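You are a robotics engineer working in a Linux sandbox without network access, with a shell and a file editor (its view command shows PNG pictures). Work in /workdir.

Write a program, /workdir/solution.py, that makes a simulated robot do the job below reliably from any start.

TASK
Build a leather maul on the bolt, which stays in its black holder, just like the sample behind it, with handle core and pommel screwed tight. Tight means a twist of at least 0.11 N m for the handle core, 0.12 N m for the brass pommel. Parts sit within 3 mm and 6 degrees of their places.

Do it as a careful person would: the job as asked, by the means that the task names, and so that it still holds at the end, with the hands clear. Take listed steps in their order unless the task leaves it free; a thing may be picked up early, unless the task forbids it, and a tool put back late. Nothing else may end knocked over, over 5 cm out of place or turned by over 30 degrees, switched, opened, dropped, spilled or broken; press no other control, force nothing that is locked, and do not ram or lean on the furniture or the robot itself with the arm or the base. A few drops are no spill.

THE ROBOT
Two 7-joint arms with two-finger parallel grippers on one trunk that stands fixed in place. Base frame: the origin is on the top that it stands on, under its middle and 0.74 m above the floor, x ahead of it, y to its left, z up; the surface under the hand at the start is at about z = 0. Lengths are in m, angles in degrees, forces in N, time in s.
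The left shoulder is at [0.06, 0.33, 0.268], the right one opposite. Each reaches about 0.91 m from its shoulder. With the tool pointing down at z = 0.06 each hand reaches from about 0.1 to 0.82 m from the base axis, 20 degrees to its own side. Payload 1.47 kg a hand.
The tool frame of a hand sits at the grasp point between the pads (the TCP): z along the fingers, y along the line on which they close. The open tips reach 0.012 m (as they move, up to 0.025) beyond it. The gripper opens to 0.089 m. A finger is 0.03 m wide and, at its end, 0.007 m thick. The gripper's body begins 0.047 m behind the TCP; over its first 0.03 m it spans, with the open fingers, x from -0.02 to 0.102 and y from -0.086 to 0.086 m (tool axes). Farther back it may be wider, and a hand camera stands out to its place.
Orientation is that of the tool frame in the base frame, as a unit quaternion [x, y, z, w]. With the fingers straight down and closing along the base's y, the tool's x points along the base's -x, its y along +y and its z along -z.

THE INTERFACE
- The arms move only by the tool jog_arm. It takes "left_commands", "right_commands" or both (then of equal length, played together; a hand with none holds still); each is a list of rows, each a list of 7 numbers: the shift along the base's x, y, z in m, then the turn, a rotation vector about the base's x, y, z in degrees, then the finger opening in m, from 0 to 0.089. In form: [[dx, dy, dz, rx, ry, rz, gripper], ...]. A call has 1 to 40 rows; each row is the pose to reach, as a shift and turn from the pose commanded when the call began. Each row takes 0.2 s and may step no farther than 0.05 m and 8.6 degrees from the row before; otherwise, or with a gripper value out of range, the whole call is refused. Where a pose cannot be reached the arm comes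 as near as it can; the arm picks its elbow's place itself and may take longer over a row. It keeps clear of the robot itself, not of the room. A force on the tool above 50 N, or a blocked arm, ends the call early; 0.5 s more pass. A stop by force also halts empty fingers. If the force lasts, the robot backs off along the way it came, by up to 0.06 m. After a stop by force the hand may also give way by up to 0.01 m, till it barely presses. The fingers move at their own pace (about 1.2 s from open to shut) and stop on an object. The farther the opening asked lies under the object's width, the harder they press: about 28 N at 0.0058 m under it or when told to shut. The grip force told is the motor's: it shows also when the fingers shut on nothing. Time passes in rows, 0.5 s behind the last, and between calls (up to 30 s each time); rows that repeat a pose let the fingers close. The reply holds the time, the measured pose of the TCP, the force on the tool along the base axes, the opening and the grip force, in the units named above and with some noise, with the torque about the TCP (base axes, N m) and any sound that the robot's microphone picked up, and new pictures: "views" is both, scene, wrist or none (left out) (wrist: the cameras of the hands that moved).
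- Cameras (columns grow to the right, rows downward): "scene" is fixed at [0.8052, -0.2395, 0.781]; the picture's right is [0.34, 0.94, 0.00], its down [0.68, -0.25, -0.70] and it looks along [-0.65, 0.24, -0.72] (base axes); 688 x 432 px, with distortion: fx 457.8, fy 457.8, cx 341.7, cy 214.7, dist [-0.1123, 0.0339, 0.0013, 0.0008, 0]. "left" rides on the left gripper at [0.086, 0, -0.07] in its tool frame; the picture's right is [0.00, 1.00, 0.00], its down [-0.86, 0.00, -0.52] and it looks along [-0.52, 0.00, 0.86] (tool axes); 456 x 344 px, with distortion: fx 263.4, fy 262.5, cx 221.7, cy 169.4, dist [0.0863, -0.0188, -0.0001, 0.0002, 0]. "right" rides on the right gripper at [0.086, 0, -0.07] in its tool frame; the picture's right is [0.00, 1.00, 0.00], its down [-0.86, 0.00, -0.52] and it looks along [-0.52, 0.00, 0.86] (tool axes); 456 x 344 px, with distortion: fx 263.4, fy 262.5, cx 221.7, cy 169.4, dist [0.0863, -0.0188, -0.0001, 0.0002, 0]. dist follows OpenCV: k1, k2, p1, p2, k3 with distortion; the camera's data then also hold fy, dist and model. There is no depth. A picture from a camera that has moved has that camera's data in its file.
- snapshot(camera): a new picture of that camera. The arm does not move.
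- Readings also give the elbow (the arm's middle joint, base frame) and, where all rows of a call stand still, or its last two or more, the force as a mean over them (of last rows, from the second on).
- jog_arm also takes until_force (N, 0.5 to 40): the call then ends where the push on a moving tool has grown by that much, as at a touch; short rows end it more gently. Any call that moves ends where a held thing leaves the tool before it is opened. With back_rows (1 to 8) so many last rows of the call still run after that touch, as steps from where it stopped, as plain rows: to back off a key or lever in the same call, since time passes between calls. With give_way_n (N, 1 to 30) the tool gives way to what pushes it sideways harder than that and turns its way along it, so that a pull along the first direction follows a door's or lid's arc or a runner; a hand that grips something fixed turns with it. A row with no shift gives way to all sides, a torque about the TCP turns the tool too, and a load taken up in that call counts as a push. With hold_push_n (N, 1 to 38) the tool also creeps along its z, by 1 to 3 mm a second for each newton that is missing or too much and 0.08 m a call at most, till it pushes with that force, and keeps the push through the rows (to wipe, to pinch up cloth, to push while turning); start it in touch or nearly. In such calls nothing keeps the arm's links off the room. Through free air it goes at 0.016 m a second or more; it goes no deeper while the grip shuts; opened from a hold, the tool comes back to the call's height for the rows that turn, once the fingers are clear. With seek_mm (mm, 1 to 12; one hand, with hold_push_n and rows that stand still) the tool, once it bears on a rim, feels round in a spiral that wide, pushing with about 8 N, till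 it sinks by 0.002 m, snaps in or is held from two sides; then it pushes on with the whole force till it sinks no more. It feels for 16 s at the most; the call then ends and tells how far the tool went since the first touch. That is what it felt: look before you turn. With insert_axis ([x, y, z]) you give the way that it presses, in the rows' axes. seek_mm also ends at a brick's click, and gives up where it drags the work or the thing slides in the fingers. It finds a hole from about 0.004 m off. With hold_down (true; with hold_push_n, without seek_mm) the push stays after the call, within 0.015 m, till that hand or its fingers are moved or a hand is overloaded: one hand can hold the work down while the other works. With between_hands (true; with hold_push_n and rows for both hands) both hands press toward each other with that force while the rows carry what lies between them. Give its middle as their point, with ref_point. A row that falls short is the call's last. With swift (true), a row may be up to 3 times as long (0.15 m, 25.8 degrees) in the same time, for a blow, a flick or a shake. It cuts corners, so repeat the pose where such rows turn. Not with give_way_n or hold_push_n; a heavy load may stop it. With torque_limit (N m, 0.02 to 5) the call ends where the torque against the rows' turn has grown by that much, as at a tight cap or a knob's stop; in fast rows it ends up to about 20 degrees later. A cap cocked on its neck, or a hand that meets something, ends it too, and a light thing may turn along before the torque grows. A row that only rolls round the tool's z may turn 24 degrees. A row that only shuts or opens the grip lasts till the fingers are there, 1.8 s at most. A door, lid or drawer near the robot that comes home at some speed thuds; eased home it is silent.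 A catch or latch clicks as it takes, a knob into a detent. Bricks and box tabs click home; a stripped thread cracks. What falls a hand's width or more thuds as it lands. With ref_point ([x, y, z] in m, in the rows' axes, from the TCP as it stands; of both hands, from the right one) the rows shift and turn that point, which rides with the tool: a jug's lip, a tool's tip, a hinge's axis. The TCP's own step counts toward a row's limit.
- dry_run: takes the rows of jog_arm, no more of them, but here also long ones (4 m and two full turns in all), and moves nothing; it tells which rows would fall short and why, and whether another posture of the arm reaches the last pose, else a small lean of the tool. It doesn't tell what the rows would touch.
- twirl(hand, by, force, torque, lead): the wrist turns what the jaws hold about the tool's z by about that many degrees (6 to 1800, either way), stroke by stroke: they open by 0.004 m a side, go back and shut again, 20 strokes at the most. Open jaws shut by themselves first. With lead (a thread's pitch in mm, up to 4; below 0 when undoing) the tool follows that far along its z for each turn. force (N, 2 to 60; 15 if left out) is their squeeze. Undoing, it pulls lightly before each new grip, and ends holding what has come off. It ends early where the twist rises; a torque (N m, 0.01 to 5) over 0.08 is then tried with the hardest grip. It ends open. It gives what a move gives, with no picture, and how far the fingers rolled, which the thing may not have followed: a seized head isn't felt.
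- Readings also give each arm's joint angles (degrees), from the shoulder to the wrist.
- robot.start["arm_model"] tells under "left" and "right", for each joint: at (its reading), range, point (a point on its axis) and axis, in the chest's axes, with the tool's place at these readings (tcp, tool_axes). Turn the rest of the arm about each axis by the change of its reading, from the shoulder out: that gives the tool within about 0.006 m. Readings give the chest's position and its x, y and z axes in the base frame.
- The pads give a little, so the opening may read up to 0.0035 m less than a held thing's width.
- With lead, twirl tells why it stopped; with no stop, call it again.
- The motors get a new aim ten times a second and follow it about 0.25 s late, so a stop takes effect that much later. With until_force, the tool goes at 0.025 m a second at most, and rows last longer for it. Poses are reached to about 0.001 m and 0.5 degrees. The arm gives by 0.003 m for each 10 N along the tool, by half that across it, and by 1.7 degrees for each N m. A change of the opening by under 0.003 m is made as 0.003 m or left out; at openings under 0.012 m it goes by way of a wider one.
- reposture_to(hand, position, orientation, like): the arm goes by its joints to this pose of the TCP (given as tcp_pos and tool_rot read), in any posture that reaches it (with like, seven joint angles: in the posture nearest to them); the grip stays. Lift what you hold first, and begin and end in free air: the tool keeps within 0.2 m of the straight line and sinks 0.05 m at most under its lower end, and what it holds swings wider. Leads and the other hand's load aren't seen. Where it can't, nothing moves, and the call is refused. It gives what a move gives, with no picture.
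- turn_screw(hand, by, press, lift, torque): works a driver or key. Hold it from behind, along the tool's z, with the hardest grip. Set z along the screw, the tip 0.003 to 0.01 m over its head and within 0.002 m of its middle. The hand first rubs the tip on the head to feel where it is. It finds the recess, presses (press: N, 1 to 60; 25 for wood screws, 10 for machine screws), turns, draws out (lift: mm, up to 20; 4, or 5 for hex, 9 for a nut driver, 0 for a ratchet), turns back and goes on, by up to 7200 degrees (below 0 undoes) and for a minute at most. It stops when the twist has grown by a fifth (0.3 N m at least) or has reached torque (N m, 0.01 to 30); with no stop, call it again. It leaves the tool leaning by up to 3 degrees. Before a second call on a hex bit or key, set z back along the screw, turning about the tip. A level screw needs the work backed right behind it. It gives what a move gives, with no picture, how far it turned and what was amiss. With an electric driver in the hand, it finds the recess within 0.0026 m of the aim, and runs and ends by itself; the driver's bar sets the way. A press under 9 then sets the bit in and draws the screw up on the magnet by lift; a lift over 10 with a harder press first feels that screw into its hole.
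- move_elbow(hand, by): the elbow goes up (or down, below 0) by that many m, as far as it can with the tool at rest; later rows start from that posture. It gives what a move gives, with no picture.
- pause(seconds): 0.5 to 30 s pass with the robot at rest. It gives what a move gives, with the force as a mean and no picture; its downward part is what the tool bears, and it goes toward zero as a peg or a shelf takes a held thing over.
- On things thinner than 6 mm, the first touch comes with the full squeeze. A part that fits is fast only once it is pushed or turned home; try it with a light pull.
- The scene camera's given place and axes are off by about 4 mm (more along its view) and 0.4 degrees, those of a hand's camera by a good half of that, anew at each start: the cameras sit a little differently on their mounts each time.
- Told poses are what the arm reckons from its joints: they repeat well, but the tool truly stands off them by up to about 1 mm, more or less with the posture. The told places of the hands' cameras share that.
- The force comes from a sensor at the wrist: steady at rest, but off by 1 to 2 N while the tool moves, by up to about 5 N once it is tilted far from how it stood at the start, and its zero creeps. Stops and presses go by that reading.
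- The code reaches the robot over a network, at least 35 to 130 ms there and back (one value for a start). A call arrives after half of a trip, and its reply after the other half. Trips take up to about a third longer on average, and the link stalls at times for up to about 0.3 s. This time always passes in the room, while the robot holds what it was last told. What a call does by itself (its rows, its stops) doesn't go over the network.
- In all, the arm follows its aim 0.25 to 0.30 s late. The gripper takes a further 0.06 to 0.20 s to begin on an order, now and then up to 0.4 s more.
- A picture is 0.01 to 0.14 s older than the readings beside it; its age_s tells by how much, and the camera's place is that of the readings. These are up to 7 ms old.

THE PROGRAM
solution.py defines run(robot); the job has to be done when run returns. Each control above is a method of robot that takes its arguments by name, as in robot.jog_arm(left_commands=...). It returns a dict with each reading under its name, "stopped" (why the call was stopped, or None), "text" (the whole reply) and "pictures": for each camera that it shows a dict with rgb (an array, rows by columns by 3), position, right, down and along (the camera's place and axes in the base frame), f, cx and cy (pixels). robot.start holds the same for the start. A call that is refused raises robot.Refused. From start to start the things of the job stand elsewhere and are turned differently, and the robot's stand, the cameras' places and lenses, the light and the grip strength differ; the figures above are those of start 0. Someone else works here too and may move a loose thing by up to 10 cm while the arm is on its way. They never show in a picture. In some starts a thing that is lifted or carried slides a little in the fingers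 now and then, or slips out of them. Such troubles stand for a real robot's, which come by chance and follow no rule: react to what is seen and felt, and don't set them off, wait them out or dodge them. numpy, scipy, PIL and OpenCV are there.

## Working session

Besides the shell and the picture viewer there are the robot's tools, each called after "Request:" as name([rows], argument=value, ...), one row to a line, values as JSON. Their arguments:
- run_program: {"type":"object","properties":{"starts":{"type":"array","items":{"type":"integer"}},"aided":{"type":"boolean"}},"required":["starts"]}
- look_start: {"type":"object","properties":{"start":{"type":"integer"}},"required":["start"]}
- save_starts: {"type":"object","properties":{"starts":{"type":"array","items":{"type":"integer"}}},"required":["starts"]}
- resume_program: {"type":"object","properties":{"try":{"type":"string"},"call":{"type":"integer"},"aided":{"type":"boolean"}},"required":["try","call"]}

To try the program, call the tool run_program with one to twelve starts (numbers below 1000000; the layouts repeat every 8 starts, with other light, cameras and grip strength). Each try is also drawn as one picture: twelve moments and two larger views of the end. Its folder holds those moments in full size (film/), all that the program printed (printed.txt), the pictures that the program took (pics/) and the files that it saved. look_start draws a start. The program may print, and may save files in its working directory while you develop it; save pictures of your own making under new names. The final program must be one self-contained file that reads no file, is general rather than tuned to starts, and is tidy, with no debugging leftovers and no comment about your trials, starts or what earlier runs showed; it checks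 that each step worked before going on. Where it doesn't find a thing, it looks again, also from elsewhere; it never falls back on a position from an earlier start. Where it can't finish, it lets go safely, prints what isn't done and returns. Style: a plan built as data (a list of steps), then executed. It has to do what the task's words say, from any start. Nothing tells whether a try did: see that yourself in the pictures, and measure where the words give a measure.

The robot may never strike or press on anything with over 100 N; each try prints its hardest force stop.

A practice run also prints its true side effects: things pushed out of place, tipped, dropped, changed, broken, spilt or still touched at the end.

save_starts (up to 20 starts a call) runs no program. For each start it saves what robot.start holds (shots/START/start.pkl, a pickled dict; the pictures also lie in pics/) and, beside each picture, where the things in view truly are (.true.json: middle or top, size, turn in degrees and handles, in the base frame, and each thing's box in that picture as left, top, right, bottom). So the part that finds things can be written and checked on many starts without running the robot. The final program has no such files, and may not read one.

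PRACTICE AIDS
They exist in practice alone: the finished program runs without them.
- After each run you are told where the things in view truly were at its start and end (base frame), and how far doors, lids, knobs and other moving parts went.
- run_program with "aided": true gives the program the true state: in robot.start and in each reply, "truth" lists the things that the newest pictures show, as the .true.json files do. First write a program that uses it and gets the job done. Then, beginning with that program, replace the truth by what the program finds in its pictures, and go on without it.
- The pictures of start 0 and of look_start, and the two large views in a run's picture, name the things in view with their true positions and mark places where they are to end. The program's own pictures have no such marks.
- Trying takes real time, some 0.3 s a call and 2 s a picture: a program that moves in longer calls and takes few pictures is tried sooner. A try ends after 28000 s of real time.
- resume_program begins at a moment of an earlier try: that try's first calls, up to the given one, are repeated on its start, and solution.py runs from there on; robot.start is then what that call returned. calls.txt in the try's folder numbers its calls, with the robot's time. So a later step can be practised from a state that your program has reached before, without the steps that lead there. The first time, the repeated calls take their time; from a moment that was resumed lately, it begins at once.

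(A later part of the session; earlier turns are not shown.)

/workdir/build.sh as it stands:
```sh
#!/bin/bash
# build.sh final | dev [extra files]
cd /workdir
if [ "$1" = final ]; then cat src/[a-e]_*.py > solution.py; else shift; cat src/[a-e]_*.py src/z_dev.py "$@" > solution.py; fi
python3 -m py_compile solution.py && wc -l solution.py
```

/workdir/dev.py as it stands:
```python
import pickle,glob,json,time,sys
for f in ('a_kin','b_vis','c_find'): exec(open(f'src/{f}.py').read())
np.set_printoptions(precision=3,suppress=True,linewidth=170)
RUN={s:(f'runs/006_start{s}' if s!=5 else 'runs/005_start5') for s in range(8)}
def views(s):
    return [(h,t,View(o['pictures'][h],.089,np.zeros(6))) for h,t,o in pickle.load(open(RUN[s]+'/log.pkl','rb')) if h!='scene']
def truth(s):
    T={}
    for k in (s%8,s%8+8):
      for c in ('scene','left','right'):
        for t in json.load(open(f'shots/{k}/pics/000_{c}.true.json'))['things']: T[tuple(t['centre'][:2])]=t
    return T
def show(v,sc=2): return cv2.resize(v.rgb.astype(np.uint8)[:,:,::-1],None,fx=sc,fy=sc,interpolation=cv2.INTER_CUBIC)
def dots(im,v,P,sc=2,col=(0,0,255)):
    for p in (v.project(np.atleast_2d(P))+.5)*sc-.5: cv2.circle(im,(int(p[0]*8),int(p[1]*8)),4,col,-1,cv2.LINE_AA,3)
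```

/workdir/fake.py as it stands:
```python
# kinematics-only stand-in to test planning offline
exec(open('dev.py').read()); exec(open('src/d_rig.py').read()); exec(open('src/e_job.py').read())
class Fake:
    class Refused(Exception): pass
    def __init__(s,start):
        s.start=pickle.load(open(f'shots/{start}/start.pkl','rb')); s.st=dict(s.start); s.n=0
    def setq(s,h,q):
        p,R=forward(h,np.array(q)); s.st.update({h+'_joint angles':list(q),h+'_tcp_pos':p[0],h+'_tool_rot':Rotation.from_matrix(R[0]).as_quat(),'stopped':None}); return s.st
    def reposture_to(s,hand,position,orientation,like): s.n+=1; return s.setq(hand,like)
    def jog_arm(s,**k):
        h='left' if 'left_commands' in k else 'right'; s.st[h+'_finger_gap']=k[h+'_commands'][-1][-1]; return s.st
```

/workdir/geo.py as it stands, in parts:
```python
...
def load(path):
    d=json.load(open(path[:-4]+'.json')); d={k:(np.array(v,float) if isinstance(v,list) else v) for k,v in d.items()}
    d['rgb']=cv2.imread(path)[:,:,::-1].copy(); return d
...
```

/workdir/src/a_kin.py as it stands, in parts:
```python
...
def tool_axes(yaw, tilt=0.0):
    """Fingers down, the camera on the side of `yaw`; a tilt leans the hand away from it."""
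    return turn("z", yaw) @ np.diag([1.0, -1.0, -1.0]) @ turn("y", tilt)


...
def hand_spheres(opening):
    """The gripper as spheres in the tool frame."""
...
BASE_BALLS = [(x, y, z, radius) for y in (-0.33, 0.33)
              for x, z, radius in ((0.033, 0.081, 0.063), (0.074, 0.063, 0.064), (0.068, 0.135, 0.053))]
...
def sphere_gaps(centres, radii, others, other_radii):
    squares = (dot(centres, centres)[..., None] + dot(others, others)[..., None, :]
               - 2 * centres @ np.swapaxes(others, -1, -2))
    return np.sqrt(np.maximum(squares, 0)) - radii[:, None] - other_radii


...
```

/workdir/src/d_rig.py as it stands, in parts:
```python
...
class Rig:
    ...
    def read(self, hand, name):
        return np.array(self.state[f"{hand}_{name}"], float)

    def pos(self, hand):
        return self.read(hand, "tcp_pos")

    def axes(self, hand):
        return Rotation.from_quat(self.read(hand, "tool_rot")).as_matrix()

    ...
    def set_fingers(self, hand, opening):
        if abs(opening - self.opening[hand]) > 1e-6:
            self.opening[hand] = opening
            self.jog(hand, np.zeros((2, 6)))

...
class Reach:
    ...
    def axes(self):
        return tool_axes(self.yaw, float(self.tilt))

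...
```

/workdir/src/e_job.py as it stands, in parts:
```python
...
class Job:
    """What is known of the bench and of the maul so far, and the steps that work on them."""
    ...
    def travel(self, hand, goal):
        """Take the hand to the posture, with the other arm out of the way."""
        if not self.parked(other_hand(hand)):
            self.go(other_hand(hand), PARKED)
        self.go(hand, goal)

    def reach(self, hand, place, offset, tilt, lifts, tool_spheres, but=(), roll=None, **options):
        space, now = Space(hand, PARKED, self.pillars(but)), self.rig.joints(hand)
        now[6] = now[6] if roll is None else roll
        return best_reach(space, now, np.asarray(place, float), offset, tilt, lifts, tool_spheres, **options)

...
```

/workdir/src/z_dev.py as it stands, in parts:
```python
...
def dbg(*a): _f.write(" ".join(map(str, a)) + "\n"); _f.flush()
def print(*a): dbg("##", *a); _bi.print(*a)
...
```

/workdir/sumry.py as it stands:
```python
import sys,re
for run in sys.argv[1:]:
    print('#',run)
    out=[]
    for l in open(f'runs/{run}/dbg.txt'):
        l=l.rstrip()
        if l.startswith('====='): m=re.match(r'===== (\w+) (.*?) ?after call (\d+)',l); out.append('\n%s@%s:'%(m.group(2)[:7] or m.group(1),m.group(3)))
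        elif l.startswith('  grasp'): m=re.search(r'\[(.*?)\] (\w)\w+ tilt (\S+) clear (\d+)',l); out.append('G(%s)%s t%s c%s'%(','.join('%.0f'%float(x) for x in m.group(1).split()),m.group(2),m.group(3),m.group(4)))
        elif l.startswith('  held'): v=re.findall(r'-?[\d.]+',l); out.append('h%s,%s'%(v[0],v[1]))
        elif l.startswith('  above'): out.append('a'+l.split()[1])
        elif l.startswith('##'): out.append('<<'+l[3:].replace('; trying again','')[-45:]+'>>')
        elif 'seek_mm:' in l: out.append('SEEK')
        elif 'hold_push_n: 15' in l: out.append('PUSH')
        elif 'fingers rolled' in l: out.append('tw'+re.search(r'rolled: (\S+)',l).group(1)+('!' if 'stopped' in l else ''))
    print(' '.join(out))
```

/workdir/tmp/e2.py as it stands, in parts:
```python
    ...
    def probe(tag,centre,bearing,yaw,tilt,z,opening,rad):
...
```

```bash
cd /workdir; ls runs/014_start0 runs/014_start0/film | head -60; cat tmp/c5.py; cat t_t.py t_h.py
```

```text
runs/014_start0:
calls.txt
dbg.txt
err.pkl
film
film.png
pics
printed.txt
solution.py
states.pkl
views.pkl

runs/014_start0/film:
00_0s.png
01_46s.png
02_68s.png
03_120s.png
04_172s.png
05_240s.png
06_299s.png
07_469s.png
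08_646s.png
09_840s.png
10_937s.png
11_1070s.png
exec(open('dev.py').read())
np.set_printoptions(precision=2)
for s in range(4):
  R=pickle.load(open(f'runs/014_start{s}/views.pkl','rb'))
  for h in HANDS:
    Q=[r for r in R if r['hand']==h]
    D=np.array([(np.array(r['pic']['position'])-r['pos']-r['axes']@CAMERA_PLACE)*1e3 for r in Q])
    A=np.vstack([np.hstack([np.eye(3),r['axes']]) for r in Q]); x=np.linalg.solve(A.T@A+np.diag([0,0,0,.01,.01,.01]),A.T@D.ravel())
    print(s,h,len(Q),'base',x[:3],'tool',x[3:],'res',(D.ravel()-A@x).reshape(-1,3).std(0),'mount',Q[-1]['mount'][:3]*1e3,np.degrees(Q[-1]['mount'][3:]))
  print(Q[-1]['bolt'] and {h:b*1e3 for h,b in Q[-1]['bolt'].items()})
R=pickle.load(open(f'runs/014_start1/views.pkl','rb'))
for r in R[8:34]:
    if r['hand']=='left': print(r['n'],r['by'],r['pos']*1e3,(np.array(r['pic']['position'])-r['pos']-r['axes']@CAMERA_PLACE)*1e3,r['axes'][:2,0])
exec(open('fake.py').read())
def terms(space,q,ts):
    centres,radii=arm_spheres(space.hand,np.atleast_2d(q),ts)
    link=np.concatenate([LINK_OF_SPHERE,np.full(len(ts),7)]); own,outer,moving=link<=2,link>=5,link>=2
    own_r,radii=radii[own]+GUARD,radii+np.where(link<7,0.004,0); c,r=centres[0],radii; o=[]
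    for nm,g,sel,obs in (('sph',sphere_gaps(c[moving],r[moving],space.spheres[:,:3],space.spheres[:,3]),moving,space.spheres),('own',sphere_gaps(c[outer],r[outer],c[own],own_r),outer,c[own]),('pil',pillar_gaps(c[outer],r[outer],space.pillars),outer,space.pillars)):
        i,k=np.unravel_index(np.argmin(g),g.shape); idx=np.flatnonzero(sel)[i]
        o.append('%s %.0f L%d%s>%s'%(nm,g.min()*1e3,link[idx],(ts[idx-len(LINK_OF_SPHERE),:3]*1e3).round().astype(int) if link[idx]==7 else '',(obs[k]*1e3).round().astype(int)))
    return ' | '.join(o)
s=int(sys.argv[1]); name=sys.argv[2]
V,P=pickle.load(open(f'tmp/Q{s}.pkl','rb')); F=Fake(s); j=Job(F); H=find_holder([v for h,t,v in V])
j.sample=np.array([H[0]-.22,.13,.123]); j.bolt={h:H+UP*.1185 for h in HANDS}; j.surveyed=True
P=[p for p in P if p.weight>0.45 and p.foot[0]>-0.05]
for p in P:
    if p.name==POMMEL and p.foot[1]<0: p.name=CORE
order=[*HEAD,CORE,*WASHERS,POMMEL]; j.parts=[p for p in P if order.index(p.name)>=order.index(name)]
part=[p for p in j.parts if p.name==name and (len(sys.argv)<4 or abs(p.foot[0]*1e3-float(sys.argv[3]))<3)][0]
print(part.foot,[(p.name,(p.foot[:2]*1e3).round()) for p in j.parts if np.linalg.norm(p.foot-part.foot)<0.13 and p is not part],j.sample)
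ts=hand_spheres(width_of(part.shape)+PLAY)
for hand in HANDS:
  sp=Space(hand,PARKED,j.pillars([part]))
  for tilt in (0,-10,-20,-30,-40,-50,20,30,40,50,60,70):
    yaw,sw,fl=(a.ravel() for a in np.meshgrid(np.arange(-180,180,5.),np.arange(-90,91,15.),[False,True]))
    ax=tool_axes(yaw,np.full(len(yaw),float(tilt))); pos=part.foot-ax@hold_offset(part.shape,tilt)
    q=inverse(hand,pos,ax,sw,fl); ok=in_range(q)
    if not ok.any(): continue
    c=sp.clearance(q[ok],ts,bench=False); i=np.argmax(c)
    if c[i]>-0.006: print(hand[0],tilt,'yaw',yaw[ok][i],'sw',sw[ok][i],'c %.0f'%(c[i]*1e3),terms(sp,q[ok][i],ts))
exec(open('dev.py').read()); exec(open('src/d_rig.py').read())
np.set_printoptions(precision=1)
ims=[]
for run in sys.argv[1:]:
  for r in pickle.load(open(f'runs/{run}/views.pkl','rb')):
    v=View(r['pic'],r['gap'],r['mount'],r['wood'])
    if r['by']=='over_rod' and r['hold']:
        h=r['hold']; sh=SHAPES[h['name']]; foot=r['pos']+r['axes']@h['foot']; ways=r['axes'].T[[0,2,1]]
        f=fit_shape([v],sh,foot,reaches=(12,8,5,3,2,1.5),ways=ways)
        print(r['n'],'hand',h['name'],r['axes'].T@(f.foot-foot)*1e3,'score %.2f seen %.2f swell %.2f'%(f.score,f.seen,f.swell*1e3))
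        im=show(v); dots(im,v,outline(v,sh,f.foot)[0]); ims.append(im)
    if r['by']=='thread':
        nm=r['built'][-1]; sh=SHAPES[nm]; z=SEAT+sum(SHAPES[n].height for n in r['built'][:-1])-(0.0025 if CORE in r['built'] else 0); foot=r['bolt'][r['hand']]*[1,1,0]+z*UP
        o=[]
        for dz in (0,sh.height,0.004):
            f=fit_shape([v],sh,foot+dz*UP,reaches=(5,3,2,1.5),ways=np.eye(3)); o.append('%s %.2f %.2f'%((f.foot-foot)*1e3,f.score,f.seen))
        print(r['n'],'   stack',nm,o)
        im=show(v); dots(im,v,outline(v,sh,foot)[0]); ims.append(im)
pickle.dump(ims,open('tmp/ims.pkl','wb'))
```

View /workdir/start0/pics/000_scene.png

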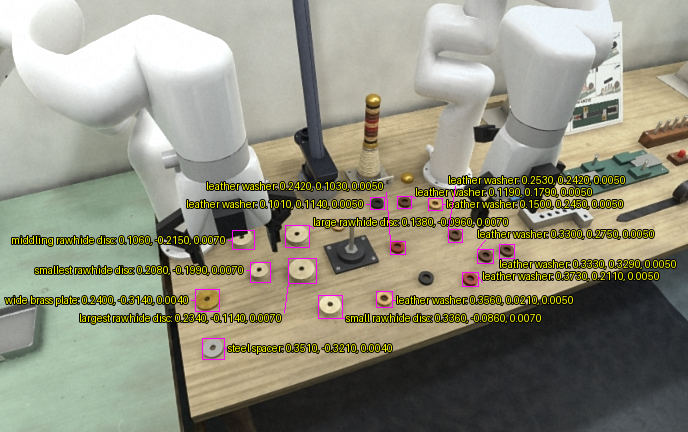

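```bash
cd /workdir && python3 sumry.py 014_start3 | tail -8; grep -n "=====" runs/014_start3/dbg.txt | tail -3; awk '/===== screw brass pommel/{c++} c>=1' runs/014_start3/dbg.txt | head -60 | cut -c1-260
```

```text
brass p@559: G(77,250)r t-30 c5 <<the hand fell short of the brass pommel>> 
brass p@569: G(78,250)l t-40 c5 <<the brass pommel is no longer where it was>> 
brass p@585: G(77,251)r t-30 c5 <<the hand fell short of the brass pommel>> 
brass p@611: G(77,250)l t-40 c4 <<the brass pommel is no longer where it was>> 
brass p@626: G(77,251)r t-30 c5 <<the hand fell short of the brass pommel>> 
brass p@649: G(77,249)l t-40 c5 <<the brass pommel is no longer where it was>> 
brass p@664: G(77,251)r t-40 c5 <<the brass pommel is no longer where it was>> 
brass p@687: G(76,251)r t-30 c5 <<the hand fell short of the brass pommel>> <<the hand fell short of the brass pommel>>
806:===== screw brass pommel 0.003 (0.18, 0.2) after call 649 real 2099
824:===== screw brass pommel 0.003 (0.18, 0.2) after call 664 real 2131
850:===== screw brass pommel 0.003 (0.18, 0.2) after call 687 real 2178
===== screw brass pommel 0.003 (0.18, 0.2) after call 559 real 1912
  grasp brass pommel [ 77.2 250.5] right tilt -30 clear 5 [ 71  31  19 128  17  -7 147]
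560 974.4 jog_a r [224.5   0.2 302.2] [ 60 -22   3 126   1  75  52] F [ 0.3  1.4 -0.5] T [-21.   6.   2.] g 46.8 {n: 2, d: [0.0, 0.0, 0.0, 0.0, 0.0, 0.0, 46.0]} 
561 976.2 repos r [161.2 142.9 230.2] [ 66  -7  10 129  10  44 101] F [-0.4  1.7 -0.7] T [-21.  -3.   3.] g 46.8 {dq: 0} 
562 978.0 repos r [ 81.8 225.8 165.3] [ 72   7  16 132  19  13 150] F [ 0.7  1.3 -0.5] T [-12.  10.   9.] g 46.8 {dq: 1} 
563 snap right
564 979.4 repos r [ 81.9 225.4  70.4] [ 68  22  22 133  23  -3 143] F [ 0.5  1.5 -0.3] T [-19.   6.   8.] g 46.8 {dq: 5} 
565 snap right
566 980.8 jog_a r [ 81.3 233.5  54. ] [ 70  25  20 131  23  -4 143] F [ 0.5  1.5 -0.4] T [-16.   7.   8.] g 46.8 {until_force: 6, n: 1, d: [-1.1, 8.1, -16.0, 0.0, -0.0, 0.0, 46.0]} 
567 982.2 jog_a r [ 80.5 237.3  47.5] [ 70  27  20 130  23  -5 143] F [ 0.2  1.4 -0.4] T [-15.   4.   7.] g 46.8 {until_force: 6, n: 10, d: [-2.4, 13.6, -24.0, -0.0, 0.0, -0.0, 46.0]} 
     > right hand out of reach, approached as far as the arm can: row 4 (row 4: the arm would meet the robot's body; short by 0.003 m and 0.0 degrees) | right joints allow a turn about the tool's z of: [10.0, 0.0]
568 983.4 jog_a r [ 81.1 224.8  70.2] [ 69  22  21 133  24  -3 142] F [ 0.5  1.5 -0.3] T [-18.   6.   9.] g 46.8 {n: 3, d: [1.2, -12.2, 23.1, 0.0, 0.0, 0.0, 46.0]} 
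569 984.5 repos r [ 81.8 225.2 166.1] [ 74   7  14 132  20  13 149] F [ 0.4  1.5 -0.3] T [-18.   6.   7.] g 46.8 {dq: 0} 
## the hand fell short of the brass pommel; trying again
===== screw brass pommel 0.003 (0.18, 0.2) after call 569 real 1935
  grasp brass pommel [ 77.7 249.6] left tilt -40 clear 5 [ 82 -10 -10 171   0  59   3]
570 993.4 jog_a l [467.7 565.4 391.4] [  86    0 -116   90    0   90    0] F [ 0.1  0.  -0.3] T [-1.  3.  0.] g 46.8 {n: 2, d: [0.0, 0.0, 0.0, 0.0, 0.0, 0.0, 46.0]} 
571 995.8 repos r [215.5 167.7  83.8] [ 89  18 -19 122  26  35 100] F [ 0.5  1.6 -0.5] T [-22.   8.   7.] g 46.8 {dq: 2} 
572 997.5 repos r [322.  104.  107.2] [106  28 -54 113  32  57  51] F [ 0.7  1.5 -0.6] T [-23.  11.   5.] g 46.8 {dq: 2} 
573 999.3 repos r [357.5  79.3 245.7] [125  39 -90 104  39  79   1] F [ 0.7  1.3 -0.6] T [-19.  11.   3.] g 46.8 {dq: 2} 
574 1000.5 repos r [ 515.1 -197.9  380.2] [ 108   22 -108   97   23   86   -1] F [ 0.9  1.  -0.3] T [-19.  12.   1.] g 46.8 {dq: 1} 
575 1001.8 repos r [ 468.  -566.1  390.8] [  91    0 -122   90    0   90    0] F [ 0.5  2.  -0.4] T [-30.   9.   4.] g 46.8 {dq: 3} 
576 1004.7 repos l [558.  195.9 355.6] [ 86   9 -74  94   5  78   3] F [-0.5  0.2 -0.1] T [-4. -7. -1.] g 46.8 {dq: 3} 
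577 1006.2 repos l [ 374.5 -126.7  206.3] [ 87  21 -37  98  13  66   5] F [-0.3  0.4 -0.1] T [-5.  0. -1.] g 46.8 {dq: 3} 
578 1007.7 repos l [282.8 -13.8 286.5] [ 91 -13 -34 118  -2  76   4] F [-0.2 -0.3  0.3] T [ 4. -2. -1.] g 46.8 {dq: 2} 
579 1010.0 repos l [222.3 110.2 311.6] [ 88 -46 -23 137 -16  86   3] F [ 0.3 -0.2  0. ] T [ 3.  7. -1.] g 46.8 {dq: 0} 
580 1011.2 repos l [ 90.1 212.8 165.3] [ 76 -30  -3 157   1  93   3] F [-1.2 -1.1 -0.6] T [ 17. -11. -16.] g 46.8 {dq: 2} 
581 snap left
582 1012.7 repos l [ 90.7 212.6  69.9] [ 78 -14  -6 163   0  70   3] F [-1.1 -1.4 -0.1] T [ 15. -11. -15.] g 46.8 {dq: 1} 
583 snap left
584 1013.5 jog_a l [ 90.7 212.5  70.1] [ 78 -14  -6 164   0  70   3] F [-1.2 -1.6 -0.3] T [ 21. -11. -17.] g 46.8 {n: 1, d: [0.0, 0.0, 0.0, 0.0, 0.0, 0.0, 46.0]} 
585 1014.8 repos l [ 91.  212.8 165.4] [ 76 -30  -4 157   0  93   4] F [-1.5 -1.5 -0.5] T [ 21. -17. -21.] g 46.8 {dq: 1} 
## the brass pommel is no longer where it was; trying again
===== screw brass pommel 0.003 (0.18, 0.2) after call 585 real 1971
586 1016.7 repos l [344.3 195.  328.9] [ 77 -28 -40 118 -13  98   0] F [ 0.2 -0.3  0.4] T [ 3.  2. -1.] g 46.8 {dq: 3} 
587 1018.3 repos l [492.4 526.9 426.1] [ 86 -28 -83  79 -29 103  -1] F [-0.2  0.   0.2] T [-1. -1.  0.] g 46.8 {dq: 1} 
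588 1019.5 repos l [489.4 530.6 381.6] [  89  -17 -100   85  -17   97    2] F [0.4 0.2 0.5] T [-3.  6. -1.] g 46.8 {dq: 2} 
589 1020.6 repos l [468.2 565.  391.6] [  85    0 -115   90    0   90    0] F [ 0.3 -0.2  0.1] T [1. 7. 0.] g 46.8 {dq: 9} 
590 1021.8 repos r [ 496.6 -394.9  376.9] [ 105   12 -121   98    9   89    0] F [0.3 2.5 0. ] T [-34.   5.   4.] g 46.8 {dq: 7} 
591 1023.9 repos r [ 464.6 -244.9  368.1] [ 127   23 -128  106   18   88    0] F [ 0.6  1.9 -0.4] T [-29.   9.   3.] g 46.8 {dq: 6} 
592 1025.8 repos r [ 440.  -200.1  270.1] [ 138   26 -128  124   21   73    1] F [ 0.7  1.9 -0.3] T [-29.  12.   3.] g 46.8 {dq: 5} 
593 snap right
594 1028.3 repos r [ 376.5 -196.   143.4] [112  11 -95 131  17  73   8] F [ 0.7  1.6 -0.6] T [-23.  14.  12.] g 46.8 {dq: 2} 
595 1029.7 repos r [ 313.  -161.4  135.5] [ 86  -8 -63 137  10  72  18] F [ 0.9  1.7 -0.6] T [-22.  18.  17.] g 46.8 {dq: 1} 
596 1031.2 repos r [ 285.3 -146.4  191.4] [ 59 -24 -30 143   6  72  26] F [ 0.7  2.1 -0.5] T [-28.  13.  16.] g 46.8 {dq: 2} 
597 1032.6 repos r [ 279.3 -170.   239.7] [ 35 -41   1 150   1  71  36] F [ 0.8  1.7 -0.5] T [-26.  13.   2.] g 46.8 {dq: 1} 
598 snap right
599 1035.7 repos r [289.7   6.6 283.4] [ 55 -14   1 122   0  72  55] F [ 0.9  1.5 -0.4] T [-24.  14.   3.] g 46.8 {dq: 0} 
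600 1037.9 repos r [201.2 199.5 259.9] [72 14  3 94 -1 72 76] F [ 0.8  1.9 -0.5] T [-29.  13.   3.] g 46.8 {dq: 3} 
601 snap right
  grasp brass pommel [ 77.2 251.1] right tilt -30 clear 5 [ 71  31  18 127  17  -7 147]
602 1047.9 repos r [412.   97.2 136.6] [ 58  21  -8 105   4  54 118] F [ 0.6  1.6 -0.5] T [-25.  10.   3.] g 46.8 {dq: 0} 
603 1049.1 repos r [247.2 200.4 145.5] [ 68  14   1 118  13  34 133] F [ 0.5  2.  -0.7] T [-25.  10.   6.] g 46.8 {dq: 2} 
604 1051.1 repos r [ 82.6 226.1 165.5] [ 78   7  10 131  22  13 148] F [ 0.9  1.8 -0.3] T [-22.  13.  12.] g 46.8 {dq: 4} 
605 snap right
606 1053.3 repos r [ 81.6 225.5  71.2] [ 68  22  22 133  22  -2 144] F [ 0.9  1.8 -0.3] T [-23.  13.  11.] g 46.8 {dq: 3} 
607 snap right
608 1054.7 jog_a r [ 79.8 233.5  54.2] [ 70  25  21 131  22  -4 144] F [ 0.7  2.  -0.6] T [-22.  10.  11.] g 46.8 {until_force: 6, n: 1, d: [-1.7, 7.9, -16.0, -0.0, -0.0, 0.0, 46.0]} 
609 1056.2 jog_a r [ 79.4 236.9  48.7] [ 70  27  20 130  22  -5 144] F [ 0.5  2.  -0.6] T [-23.   9.   9.] g 46.8 {until_force: 6, n: 10, d: [-2.4, 13.6, -24.0, -0.0, 0.0, -0.0, 46.0]} 
     > right hand out of reach, approached as far as the arm can: row 4 (row 4: the arm would meet the robot's body; short by 0.004 m and 0.0 degrees) | right joints allow a turn about the tool's z of: [10.0, 0.0]
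```

View /workdir/runs/014_start3/film.png

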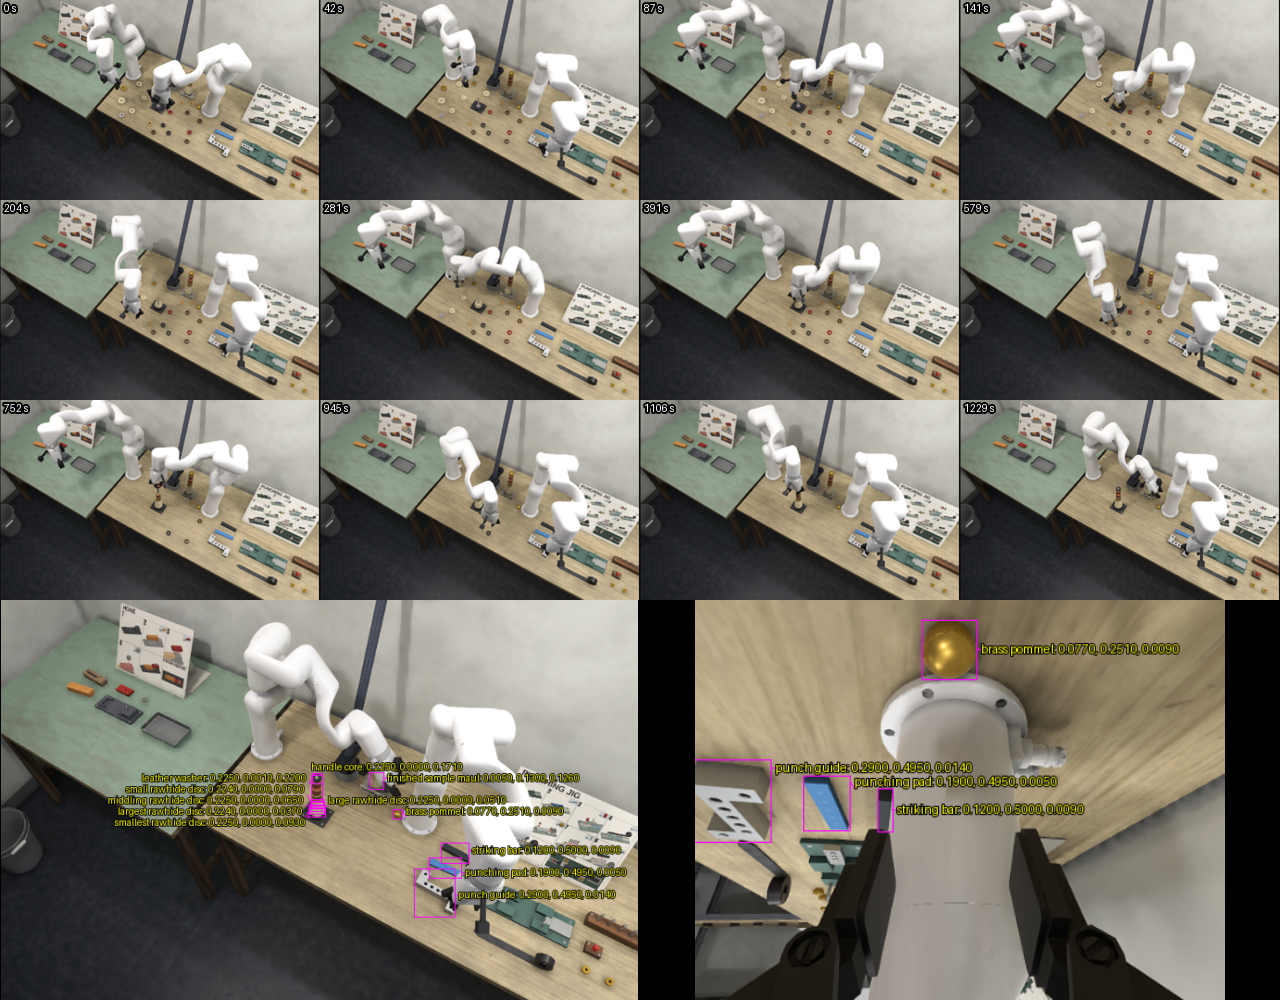

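```bash
cd /workdir && cat tmp/e1.py; echo ------; cat tmp/e2.py; echo -----; cat t_g.py; ls runs/01[0-3]_start0; python3 t_t.py 3 "brass pommel"
```

```text
def _experiment(robot):
    j=_restore(robot,_S); rig=j.rig; h='right'
    rows=[[0,0,-0.003*k,0,0,0,0.044] for k in range(1,9)]
    o=robot.dry_run(right_commands=rows); dbg({k:v for k,v in o.items()})
    o=robot.jog_arm(right_commands=rows); dbg({k:v for k,v in o.items() if not k.startswith(('left','right','chest')) and k!='text'}); dbg(o['text'][-700:])
    t=_time.time()
    o=robot.dry_run(right_commands=[[0,0,0.003*k,0,0,0,0.044] for k in range(1,9)]); dbg({k:v for k,v in o.items()}, _time.time()-t)
    o=robot.dry_run(right_commands=[[0,0.003*k,0.003*k,0,0,0,0.044] for k in range(1,20)]); dbg({k:v for k,v in o.items()}, _time.time()-t)
    o=robot.dry_run(right_commands=[[0,0,0,0,0,8*k,0.044] for k in range(1,20)]); dbg({k:v for k,v in o.items()}, _time.time()-t)
------
import re
def _experiment(robot):
    j=_restore(robot,_S); rig=j.rig; h='right'
    rig.move(h, rig.pos(h)+0.03*UP); rig.move(h, rig.pos(h)+np.array([0.03,-0.03,0.12]))
    out=[]
    def probe(tag,centre,bearing,yaw,tilt,z,opening,rad):
        d=np.array([np.cos(np.radians(bearing)),np.sin(np.radians(bearing)),0])
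        ax=tool_axes(yaw,tilt); ts=hand_spheres(opening); c=ts[:,:3]@ax.T
        ds=np.arange(0.30,0.0,-0.001)
        gap=[(np.hypot(*(c+k*d)[:,:2].T)-ts[:,3]-np.interp(c[:,2]+z,[0.008,0.155],[0.063,0.047])).min() for k in ds]
        d0=ds[np.argmax(np.array(gap)<0)]
        ds=d0+0.046-0.0015*np.arange(38)
        rv=Rotation.from_matrix(ax@rig.axes(h).T).as_rotvec(degrees=True)
        P=np.array([*centre,z])+ds[:,None]*d-rig.pos(h)
        rows=[[*((P[0]+0.02*d)*[1,1,0.5]),*rv,opening]]+[[*p,*rv,opening] for p in P]
        t=robot.dry_run(right_commands=np.array(rows).tolist())['text']
        m=re.search(r"\(row (\d+): ([^;]*);",t)
        k=int(m.group(1))-2 if m else None
        out.append(dict(tag=tag,centre=centre,bearing=bearing,yaw=yaw,tilt=tilt,z=z,opening=opening,d0=d0,d=None if k is None else ds[max(k,0)],k=k,why=m and m.group(2),text=t))
        dbg(tag,bearing,yaw,tilt,z,opening,'d0 %.0f'%(d0*1e3),'d',None if k is None else '%.0f  extra %.0f'%(ds[max(k,0)]*1e3,(ds[max(k,0)]-d0)*1e3),k,m and m.group(2))
        _pk.dump(out,open('probe.pkl','wb'))
    r=j.reach(h,(0.22,0.15,0.30),np.zeros(3),0,(0.,0.),hand_spheres(0.044),yaws=[45]); j.go(h,r.postures[0])
    for op in (0.089,0.01,0.046):
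        rig.set_fingers(h,op)
        for yaw,tilt in ((45,0),(45,30),(0,-20),(90,40),(0,0)): probe('O',(0.06,0.33),-45,yaw,tilt,0.026,op,0)
    for b in (-130,-115,-100,-85,-70,-55,-40,-25,-10):
        probe('B',(0.06,0.33),b,b+180,40,0.02,0.046,0)
        probe('B',(0.06,0.33),b,b+90,0,0.026,0.046,0)
    rng=np.random.default_rng(1)
    for i in range(260):
        b=int(rng.uniform(-105,-25)); rel=int(rng.uniform(-180,180)); tilt=int(rng.uniform(0,50))*(1 if abs(rel)>90 else -1)
        if tilt<-25: tilt+=25
        if not -100<wrap(b+rel-45)+45<190: continue
        probe('R',(0.06,0.33),b,b+rel,tilt,round(rng.uniform(0.015,0.04) if i%3 else rng.uniform(0.05,0.16),3),0.046,0)
-----
exec(open('dev.py').read())
import collections
A=collections.defaultdict(list)
for s in range(8):
    V,P=pickle.load(open(f'tmp/Q{s}.pkl','rb'))
    for h,t,v in V:
        if t==3:
            t0=time.time();foot=find_maul(v,((-0.08,0.2),(-0.3,0.3))); n,ti=read_grip(v,foot); print(s,h,foot,''.join(x[:2]+' ' for x in n),'%.1f'%(time.time()-t0))
            for k,x in zip('black tan brown brown red tan red brown brown tan black'.split(),ti): A[k].append(x)
    out=collections.defaultdict(list)
    for h,t,v in V:
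        for p in brass_things(v):
            x=identify(v,p,(CORE,POMMEL,PLATE),(6,4,3,2,1.5))
            if x: out[x.name].append('(%d,%d)%.2f'%(*x.foot[:2]*1000,x.score))
    if s in (1,5):
      for k in out: print('   ',k,*out[k])
for k in A: print(k,np.mean(A[k],0),np.std(A[k],0),np.min(A[k],0),np.max(A[k],0))
runs/010_start0:
calls.txt
dbg.txt
err.pkl
film
film.png
pics
printed.txt
solution.py
states.pkl
views.pkl

runs/011_start0:
calls.txt
dbg.txt
err.pkl
film
film.png
printed.txt
solution.py
states.pkl
views.pkl

runs/012_start0:
calls.txt
dbg.txt
err.pkl
film
film.png
printed.txt
probe.pkl
solution.py
states.pkl
views.pkl

runs/013_start0:
calls.txt
dbg.txt
err.pkl
film
film.png
printed.txt
probe.pkl
solution.py
states.pkl
views.pkl
[0.08 0.25 0.  ] [] [0.006 0.13  0.123]
r -20 yaw -100.0 sw -30.0 c -0 sph -0 L7[ -41    0 -100]>[ 68 330 135  53] | own 235 L5>[  85 -262  388] | pil -0 L7[-12  26  19]>[ 60 330  64  12]
r -30 yaw -75.0 sw 0.0 c 6 sph 8 L7[ -9 -28   7]>[ 74 330  63  64] | own 195 L5>[  45 -250  370] | pil 6 L7[-12 -26  19]>[ 60 330  64  12]
r -40 yaw -80.0 sw -75.0 c 8 sph 9 L7[-12 -26  19]>[ 74 330  63  64] | own 229 L5>[  27 -240  370] | pil 8 L7[-12  26  19]>[ 60 330  64  12]
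r 40 yaw 140.0 sw -45.0 c -5 sph -5 L7[ 9 28  7]>[ 74 330  63  64] | own 209 L5>[ 138 -226  289] | pil -0 L7[ 0 26 19]>[ 60 330  64  12]
r 50 yaw 100.0 sw -75.0 c 10 sph 10 L7[12 26 19]>[ 74 330  63  64] | own 212 L5>[  14 -231  355] | pil 11 L7[  0 -26  19]>[ 60 330  64  12]
r 60 yaw 115.0 sw 0.0 c 4 sph 4 L7[12 26 19]>[ 74 330  63  64] | own 134 L5>[ 127 -221  295] | pil 6 L7[  0 -47 -37]>[ 46 175   7  32]
r 70 yaw 135.0 sw 45.0 c -5 sph -3 L7[12 26 19]>[ 74 330  63  64] | own 153 L5>[ 133 -226  299] | pil 1 L7[-12  26  19]>[ 60 330  64  12]
l -30 yaw -90.0 sw -60.0 c 4 sph 11 L7[-9 28  7]>[ 74 330  63  64] | own 25 L7[ -41    0 -100]>[ 60 330 188] | pil 4 L7[-12  26  19]>[ 60 330  64  12]
l -40 yaw -80.0 sw -60.0 c 8 sph 9 L7[-12 -26  19]>[ 74 330  63  64] | own 25 L6>[104 257 268] | pil 8 L7[-12  26  19]>[ 60 330  64  12]
l 40 yaw 140.0 sw -15.0 c -5 sph -5 L7[ 9 28  7]>[ 74 330  63  64] | own 1 L7[ 87   0 -72]>[ 60 330 188] | pil -0 L7[ 0 26 19]>[ 60 330  64  12]
l 50 yaw 100.0 sw -60.0 c 10 sph 10 L7[12 26 19]>[ 74 330  63  64] | own 17 L7[ 87   0 -72]>[ 60 330 188] | pil 11 L7[  0 -26  19]>[ 60 330  64  12]
l 60 yaw 100.0 sw -30.0 c 8 sph 10 L7[12 26 19]>[ 74 330  63  64] | own 39 L7[ 87   0 -72]>[ 60 330 188] | pil 8 L7[  0 -32 -67]>[ 46 175   7  32]
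l 70 yaw 130.0 sw -30.0 c -5 sph -1 L7[12 26 19]>[ 74 330  63  64] | own 57 L7[ 87   0 -72]>[ 60 330 188] | pil 3 L7[ 0 26 19]>[ 60 330  64  12]
```

```bash
cd /workdir && cat > tmp/g1.py <<'E'
exec(open('dev.py').read()); exec(open('src/d_rig.py').read())
np.set_printoptions(precision=1)
R=pickle.load(open('runs/014_start3/views.pkl','rb'))
r=[r for r in R if r['n']==565][0]
ax=r['axes']; ts=hand_spheres(0.0468)
B=np.array(BASE_BALLS[3:])
for p in ([80.5,237.3,47.5],[78.9,247,30]):
    c=np.array(p)/1e3+ts[:,:3]@ax.T
    g=sphere_gaps(c,ts[:,3],B[:,:3],B[:,3])
    for k in np.argsort(g.min(1))[:8]: print(ts[k]*1e3,c[k]*1e3,g[k]*1e3)
    print()
for run in ('012_start0','013_start0'):
    P=pickle.load(open(f'runs/{run}/probe.pkl','rb')); print(len(P)); 
    import collections
    print(collections.Counter(p['why'] for p in P))
    print(P[3]['text']); print(P[-1]['text'])
E
python3 tmp/g1.py; cat tmp/c4.py
```

```text
[-11.5 -26.9  19.1   4. ] [103.5 261.2  36.7] [41.  11.3 68.1]
[ -9.  -28.4   7.1   7. ] [106.5 253.5  45.9] [41.8 13.9 63.6]
[-11.5  26.9  19.1   4. ] [ 50.6 251.7  36.7] [24.6 17.8 69.9]
[ -8.  -30.4  -8.9   9. ] [110.  245.1  59.2] [44.7 19.3 59.3]
[-9.  28.4  7.1  7. ] [ 50.5 243.4  45.8] [25.1 20.3 65.5]
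[  0.  -26.9  19.1   4. ] [105.3 251.4  31. ] [50.9 22.4 78.6]
[-8.  30.4 -8.9  9. ] [ 50.1 234.4  59.2] [27.6 25.6 61.3]
[ 0.  26.9 19.1  4. ] [ 52.4 241.9  31. ] [36.1 28.2 80.2]

[ -9.  -28.4   7.1   7. ] [104.9 263.2  28.4] [41.4 10.4 71.1]
[-11.5 -26.9  19.1   4. ] [101.9 270.9  19.2] [42.8 10.7 77.3]
[ -8.  -30.4  -8.9   9. ] [108.4 254.8  41.7] [41.5 12.4 64.4]
[-9.  28.4  7.1  7. ] [ 48.9 253.1  28.3] [24.5 16.9 72.8]
[-11.5  26.9  19.1   4. ] [ 49.  261.4  19.2] [26.7 17.1 78.9]
[-8.  30.4 -8.9  9. ] [ 48.5 244.1  41.7] [23.7 19.1 66.3]
[  0.  -36.4 -22.9  15. ] [116.7 242.2  49.9] [47.3 19.6 63.7]
[ -41.    0. -100.   25.] [ 81.4 232.8 137.1] [34.2 33.4 20.1]

72
Counter({"the arm would meet the robot's body": 36, None: 19, 'the arm would meet the other arm': 16, 'the arm is stretched': 1})
right hand would fall short: row 25, 26, 27, 28, 29, 30, 31, 32, 33, 34, 35, 36, 37, 38, 39 (row 25: the arm would meet the other arm; short by 0.004 m and 0.0 degrees; no clear posture reaches the last pose from here; it does with the tool turned by [0.0, 30.0, 0.0] degrees about the base axes)
right hand would fall short: row 39 (row 39: the arm would meet the robot's body; short by 0.004 m and 0.0 degrees; no clear posture reaches the last pose from here; it does with the tool turned by [-11.0, 10.0, 4.0] degrees about the base axes)
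244
Counter({"the arm would meet the robot's body": 210, 'the arm would meet the other arm': 34})
right hand would fall short: row 29, 30, 31, 32, 33, 34, 35, 36, 37, 38, 39 (row 29: the arm would meet the robot's body; short by 0.004 m and 0.0 degrees; no clear posture reaches the last pose from here)
right hand would fall short: row 28, 29, 30, 31, 32, 33, 34, 35, 36, 37, 38, 39 (row 28: the arm would meet the robot's body; short by 0.004 m and 0.0 degrees; no clear posture reaches the last pose from here)
__name__='x'
exec(open('tmp/c3.py').read())
def kinds(ts): return np.where(ts[:,0]>0.05,0,np.where(ts[:,0]<-0.03,1,np.where(ts[:,2]>-0.025,2,np.where(ts[:,2]>-0.07,3,4))))
C=np.array([p['c'] for p in P]); R=np.array([p['r'] for p in P]); K=kinds(P[0]['ts']); arm=np.array([p['why'].endswith('arm') for p in P])
def gaps(x,nb):
    B=x[:3*nb].reshape(nb,3); off=np.r_[x[3*nb:3*nb+4],0]; m=x[-1]
    cb=np.c_[0.06+B[:,0],np.full(nb,0.33),B[:,1]]
    r=R+off[K]
    gb=(np.linalg.norm(C[:,:,None]-cb,axis=3)-r[:,:,None]-B[:,2]).min(axis=(1,2))
    ga=(np.linalg.norm(C[:,:,None]-c2[3:12],axis=3)-r[:,:,None]-r2[3:12]-m).min(axis=(1,2))
    return gb,ga
rng=np.random.default_rng(0)
for nb in (2,3,4):
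    best=None
    for k in range(8):
        x0=np.r_[np.c_[rng.uniform(-.04,.03,nb),rng.uniform(0.02,0.15,nb),np.full(nb,.065)].ravel(),0,0,0,0,0.013]
        def f(x):
            gb,ga=gaps(x,nb); return np.r_[np.minimum(gb,ga),x[3*nb:3*nb+4]*1.0]*1e3
        o=least_squares(f,x0,loss='soft_l1',f_scale=2,max_nfev=40)
        if best is None or o.cost<best.cost: best=o
    gb,ga=gaps(best.x,nb); e=np.minimum(gb,ga)*1e3
    print(nb,best.cost,best.x*1e3,np.percentile(e,[0,2,10,50,90,98,100]))
    for i in np.argsort(-e)[:6]: print('   ',rows[i],e[i])
```

```bash
cd /workdir && cat tmp/c3.py; python3 - <<'E'
import pickle
P=pickle.load(open('/workdir/runs/013_start0/probe.pkl','rb'))
for p in P:
    if p['z']<0.042 and abs(p['tilt'])>=20 and p['bearing']<-60 and p['d']: 
        rel=(p['yaw']-p['bearing']+180)%360-180
        if abs(rel)<40 or abs(rel)>140: print(p['tag'],'b',p['bearing'],'rel',rel,'t',p['tilt'],'z',p['z'],'d %.0f'%(p['d']*1e3),p['k'],p['why'][-8:])
E
```

```text
import numpy as np, sys, pickle
exec(open('src/a_kin.py').read())
np.set_printoptions(precision=3,suppress=True,linewidth=200)
P=[dict(p,opening=0.044) for p in pickle.load(open('runs/012_start0/probe.pkl','rb')) if p['tag']=='L']+pickle.load(open('runs/013_start0/probe.pkl','rb'))
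P=[p for p in P if p['d'] is not None and p['k']>0]
L=np.array([83.5, 0.4, -113.8, 90.3, 0.5, 89.7, -0.3])
c2,r2=arm_spheres('left',L[None],hand_spheres(0.089)); c2=c2[0]
rows=[]
for p in P:
    d=np.array([np.cos(np.radians(p['bearing'])),np.sin(np.radians(p['bearing'])),0])
    pos=np.array([*p['centre'],p['z']])+(p['d']+0.001)*d; ax=tool_axes(p['yaw'],p['tilt'])
    ts=hand_spheres(p['opening'])
    ts=np.vstack([ts,beads((0,0,-0.15),(0,0,-0.2375),0.04)])
    c=ts[:,:3]@ax.T+pos; r=ts[:,3]
    g=sphere_gaps(c,r,np.vstack([BASE_SPHERES[:,:3],c2[3:]]),np.r_[BASE_SPHERES[:,3],r2[3:]]); i,k=np.unravel_index(np.argmin(g),g.shape)
    rel=c[i,:2]-p['centre']
    p.update(c=c,r=r,ts=ts)
    t=np.abs(ts[i,:3])
    kind='cam' if ts[i,0]>0.05 else 'con' if ts[i,0]<-0.03 else 'tip' if ts[i,2]>-0.025 else 'knu' if ts[i,2]>-0.07 else 'body'
    rows.append((kind,np.degrees(np.arctan2(rel[1],rel[0])),c[i,2],g.min(),p['why'][-3:],wrap(p['yaw']-p['bearing']),p['tilt']))
if __name__=='__main__':
  print(len(rows))
  im=np.full((900,1500,3),255,np.uint8)
  for n,k in enumerate(['cam','con','tip','knu','body']):
    ox,oy=n%3*500,n//3*450; cv2.rectangle(im,(ox,oy),(ox+499,oy+449),(0,0,0)); cv2.putText(im,k,(ox+5,oy+20),0,.7,(0,0,0),2)
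    for b in (-135,-90,-45,0): cv2.line(im,(int(ox+(b+150)*2.8),oy),(int(ox+(b+150)*2.8),oy+449),(220,220,220))
    for z in (0,.05,.1,.15,.2,.25,.3): cv2.line(im,(ox,int(oy+440-z*1300)),(ox+499,int(oy+440-z*1300)),(220,220,220))
    for r in rows:
      if r[0]==k:
        col=cv2.applyColorMap(np.uint8([[np.clip(r[3]/0.03*255,0,255)]]),cv2.COLORMAP_JET)[0,0]*0.8
        cv2.putText(im,'%.0f%s'%(r[3]*1e3,'a' if r[4]=='arm' else ''),(int(ox+(r[1]+150)*2.8),int(oy+440-r[2]*1300)),0,.42,col.tolist(),1,cv2.LINE_AA)
  cv2.imwrite('tmp/c3.png',im)
B b -130 rel -180 t 40 z 0.02 d 137 -1 t's body
B b -115 rel -180 t 40 z 0.02 d 137 -1 t's body
B b -100 rel -180 t 40 z 0.02 d 137 0 t's body
B b -85 rel -180 t 40 z 0.02 d 93 29 t's body
B b -70 rel -180 t 40 z 0.02 d 90 31 t's body
R b -83 rel -177 t 32 z 0.033 d 107 30 t's body
R b -66 rel 142 t 21 z 0.03 d 119 22 t's body
R b -84 rel -152 t 48 z 0.029 d 96 30 t's body
R b -68 rel 164 t 47 z 0.035 d 93 28 t's body
R b -81 rel -144 t 37 z 0.031 d 98 30 t's body
R b -71 rel -150 t 46 z 0.031 d 101 27 t's body
R b -73 rel 160 t 32 z 0.03 d 107 28 t's body
R b -82 rel 148 t 25 z 0.023 d 115 26 t's body
R b -65 rel -166 t 41 z 0.016 d 91 30 t's body
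R b -76 rel 15 t -21 z 0.018 d 85 32 t's body
R b -74 rel 175 t 20 z 0.022 d 133 28 t's body
R b -88 rel 177 t 36 z 0.037 d 102 27 t's body
R b -71 rel 12 t -21 z 0.03 d 89 27 t's body
R b -63 rel 15 t -24 z 0.02 d 89 30 t's body
R b -86 rel -167 t 38 z 0.039 d 97 28 t's body
R b -72 rel -17 t -21 z 0.017 d 84 33 t's body
R b -92 rel 170 t 45 z 0.019 d 134 0 t's body
R b -75 rel -174 t 21 z 0.016 d 129 30 t's body
R b -78 rel -13 t -24 z 0.023 d 81 34 t's body
R b -68 rel 175 t 29 z 0.029 d 113 30 t's body
R b -82 rel 163 t 32 z 0.024 d 108 28 t's body
```

```bash
cd /workdir && cat > tmp/e2.py <<'E'
import re
def _experiment(robot):
    j=Job(robot); rig=j.rig; h='right'
    out=[]
    def probe(tag,centre,bearing,yaw,tilt,z,opening,d0):
        d=np.array([np.cos(np.radians(bearing)),np.sin(np.radians(bearing)),0])
        ax=tool_axes(yaw,tilt)
        ds=d0-0.001*np.arange(38)
        rv=Rotation.from_matrix(ax@rig.axes(h).T).as_rotvec(degrees=True)
        P=np.array([*centre,z])+ds[:,None]*d-rig.pos(h)
        rows=[[*((P[0]+0.03*d)*[1,1,0.5]),*rv,opening]]+[[*p,*rv,opening] for p in P]
        t=robot.dry_run(right_commands=np.array(rows).tolist())['text']
        m=re.search(r"\(row (\d+): ([^;]*); short by ([\d.]+)",t)
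        k=int(m.group(1))-2 if m else None
        out.append(dict(tag=tag,centre=centre,bearing=bearing,yaw=yaw,tilt=tilt,z=z,opening=opening,d0=d0,d=None if k is None else ds[max(k,0)],k=k,why=m and m.group(2),short=m and float(m.group(3)),text=t))
        dbg(tag,bearing,yaw,tilt,z,opening,'d0 %.0f'%(d0*1e3),'d',None if k is None else '%.0f'%(ds[max(k,0)]*1e3),k,m and m.group(2),m and m.group(3))
        _pk.dump(out,open('probe.pkl','wb'))
    def start(bearing,yaw,tilt,z,opening):
        d=np.array([np.cos(np.radians(bearing)),np.sin(np.radians(bearing)),0]); ts=hand_spheres(opening); c=ts[:,:3]@tool_axes(yaw,tilt).T+[0.06,0.33,z]
        B=np.array(BASE_BALLS); ds=np.arange(0.2,0.03,-0.001)
        g=np.array([sphere_gaps(c+k*d,ts[:,3],B[:,:3],B[:,3]).min() for k in ds])
        return ds[np.argmax(g<0)]+0.024
    rng=np.random.default_rng(2)
    rig.set_fingers(h,0.046)
    r=j.reach(h,(0.20,0.15,0.30),np.zeros(3),-20,(0.,0.),hand_spheres(0.046),yaws=[-60]); j.travel(h,r.postures[0])
    dbg(r.postures[0])
    for z in (0.015,0.03,0.0475,0.06,0.075):
        for t in (-30,-40): probe('A',(0.06,0.33),-78,-80,t,z,0.046,start(-78,-80,t,z,0.046))
    for i in range(90):
        b=int(rng.uniform(-88,-35)); rel=int(rng.uniform(-30,22)); tilt=int(rng.uniform(-46,-15)); z=round(rng.uniform(0.012,0.06),3)
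        probe('N',(0.06,0.33),b,b+rel,tilt,z,0.046,start(b,b+rel,tilt,z,0.046))
    r=j.reach(h,(0.20,0.15,0.30),np.zeros(3),20,(0.,0.),hand_spheres(0.046),yaws=[110]); j.travel(h,r.postures[0])
    dbg(r.postures[0])
    for z in (0.015,0.03,0.0475,0.06,0.075):
        for t in (50,60): probe('A',(0.06,0.33),-78,105,t,z,0.046,start(-78,105,t,z,0.046))
    for i in range(70):
        b=int(rng.uniform(-80,-35)); rel=int(rng.uniform(-25,25)); tilt=int(rng.uniform(42,66)); z=round(rng.uniform(0.012,0.06),3)
        probe('P',(0.06,0.33),b,b+180+rel,tilt,z,0.046,start(b,b+180+rel,tilt,z,0.046))
E
./build.sh dev tmp/e2.py
```

```text
1516 solution.py
```

Request:
run_program(starts=[3])

```text
start 3: the program ran to its end; ended at 34 s after 190 calls; force stops 0; side effects: none; picture: runs/015_start3/film.png
truly, at the start (base frame, m): wide brass plate middle [0.215, -0.314, 0.004], turned 96.0 degrees; largest rawhide disc middle [0.32, -0.258, 0.007], turned 118.0 degrees; middling rawhide disc middle [0.125, -0.232, 0.007], turned 115.0 degrees; small rawhide disc middle [0.353, -0.141, 0.007], turned 96.0 degrees; smallest rawhide disc middle [0.216, -0.129, 0.007], turned 116.0 degrees; steel spacer middle [0.417, -0.186, 0.004], turned 92.0 degrees; leather washer middle [0.37, 0.166, 0.005], turned 51.0 degrees; leather washer middle [0.372, 0.016, 0.005], turned 105.0 degrees; leather washer middle [0.162, 0.202, 0.005], turned 102.0 degrees; leather washer middle [0.179, 0.307, 0.005], turned 61.0 degrees; leather washer middle [0.221, 0.095, 0.005], turned 127.0 degrees; leather washer middle [0.077, 0.192, 0.005], turned 106.0 degrees; leather washer middle [0.294, 0.285, 0.005], turned 126.0 degrees; leather washer middle [0.362,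 0.3, 0.005], turned 125.0 degrees; leather washer middle [0.417, 0.075, 0.005], turned 59.0 degrees; leather washer middle [0.109, 0.131, 0.005], turned 80.0 degrees
truly, at the end (base frame, m): wide brass plate middle [0.215, -0.314, 0.004], turned 96.0 degrees; largest rawhide disc middle [0.32, -0.258, 0.007], turned 118.0 degrees; large rawhide disc middle [0.097, -0.007, 0.007], turned 90.0 degrees; middling rawhide disc middle [0.125, -0.232, 0.007], turned 115.0 degrees; small rawhide disc middle [0.353, -0.141, 0.007], turned 96.0 degrees; smallest rawhide disc middle [0.216, -0.129, 0.007], turned 116.0 degrees; steel spacer middle [0.417, -0.186, 0.004], turned 92.0 degrees; leather washer middle [0.37, 0.166, 0.005], turned 51.0 degrees; leather washer middle [0.372, 0.016, 0.005], turned 105.0 degrees; leather washer middle [0.162, 0.202, 0.005], turned 102.0 degrees; leather washer middle [0.179, 0.307, 0.005], turned 61.0 degrees; leather washer middle [0.221, 0.095, 0.005], turned 127.0 degrees; leather washer middle [0.077, 0.192, 0.005], turned 106.0 degrees; leather washer middle [0.294, 0.285, 0.005], turned 126.0 degrees; leather washer middle [0.362, 0.3, 0.005], turned 125.0 degrees; leather washer middle [0.417, 0.075, 0.005], turned 59.0 degrees
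```

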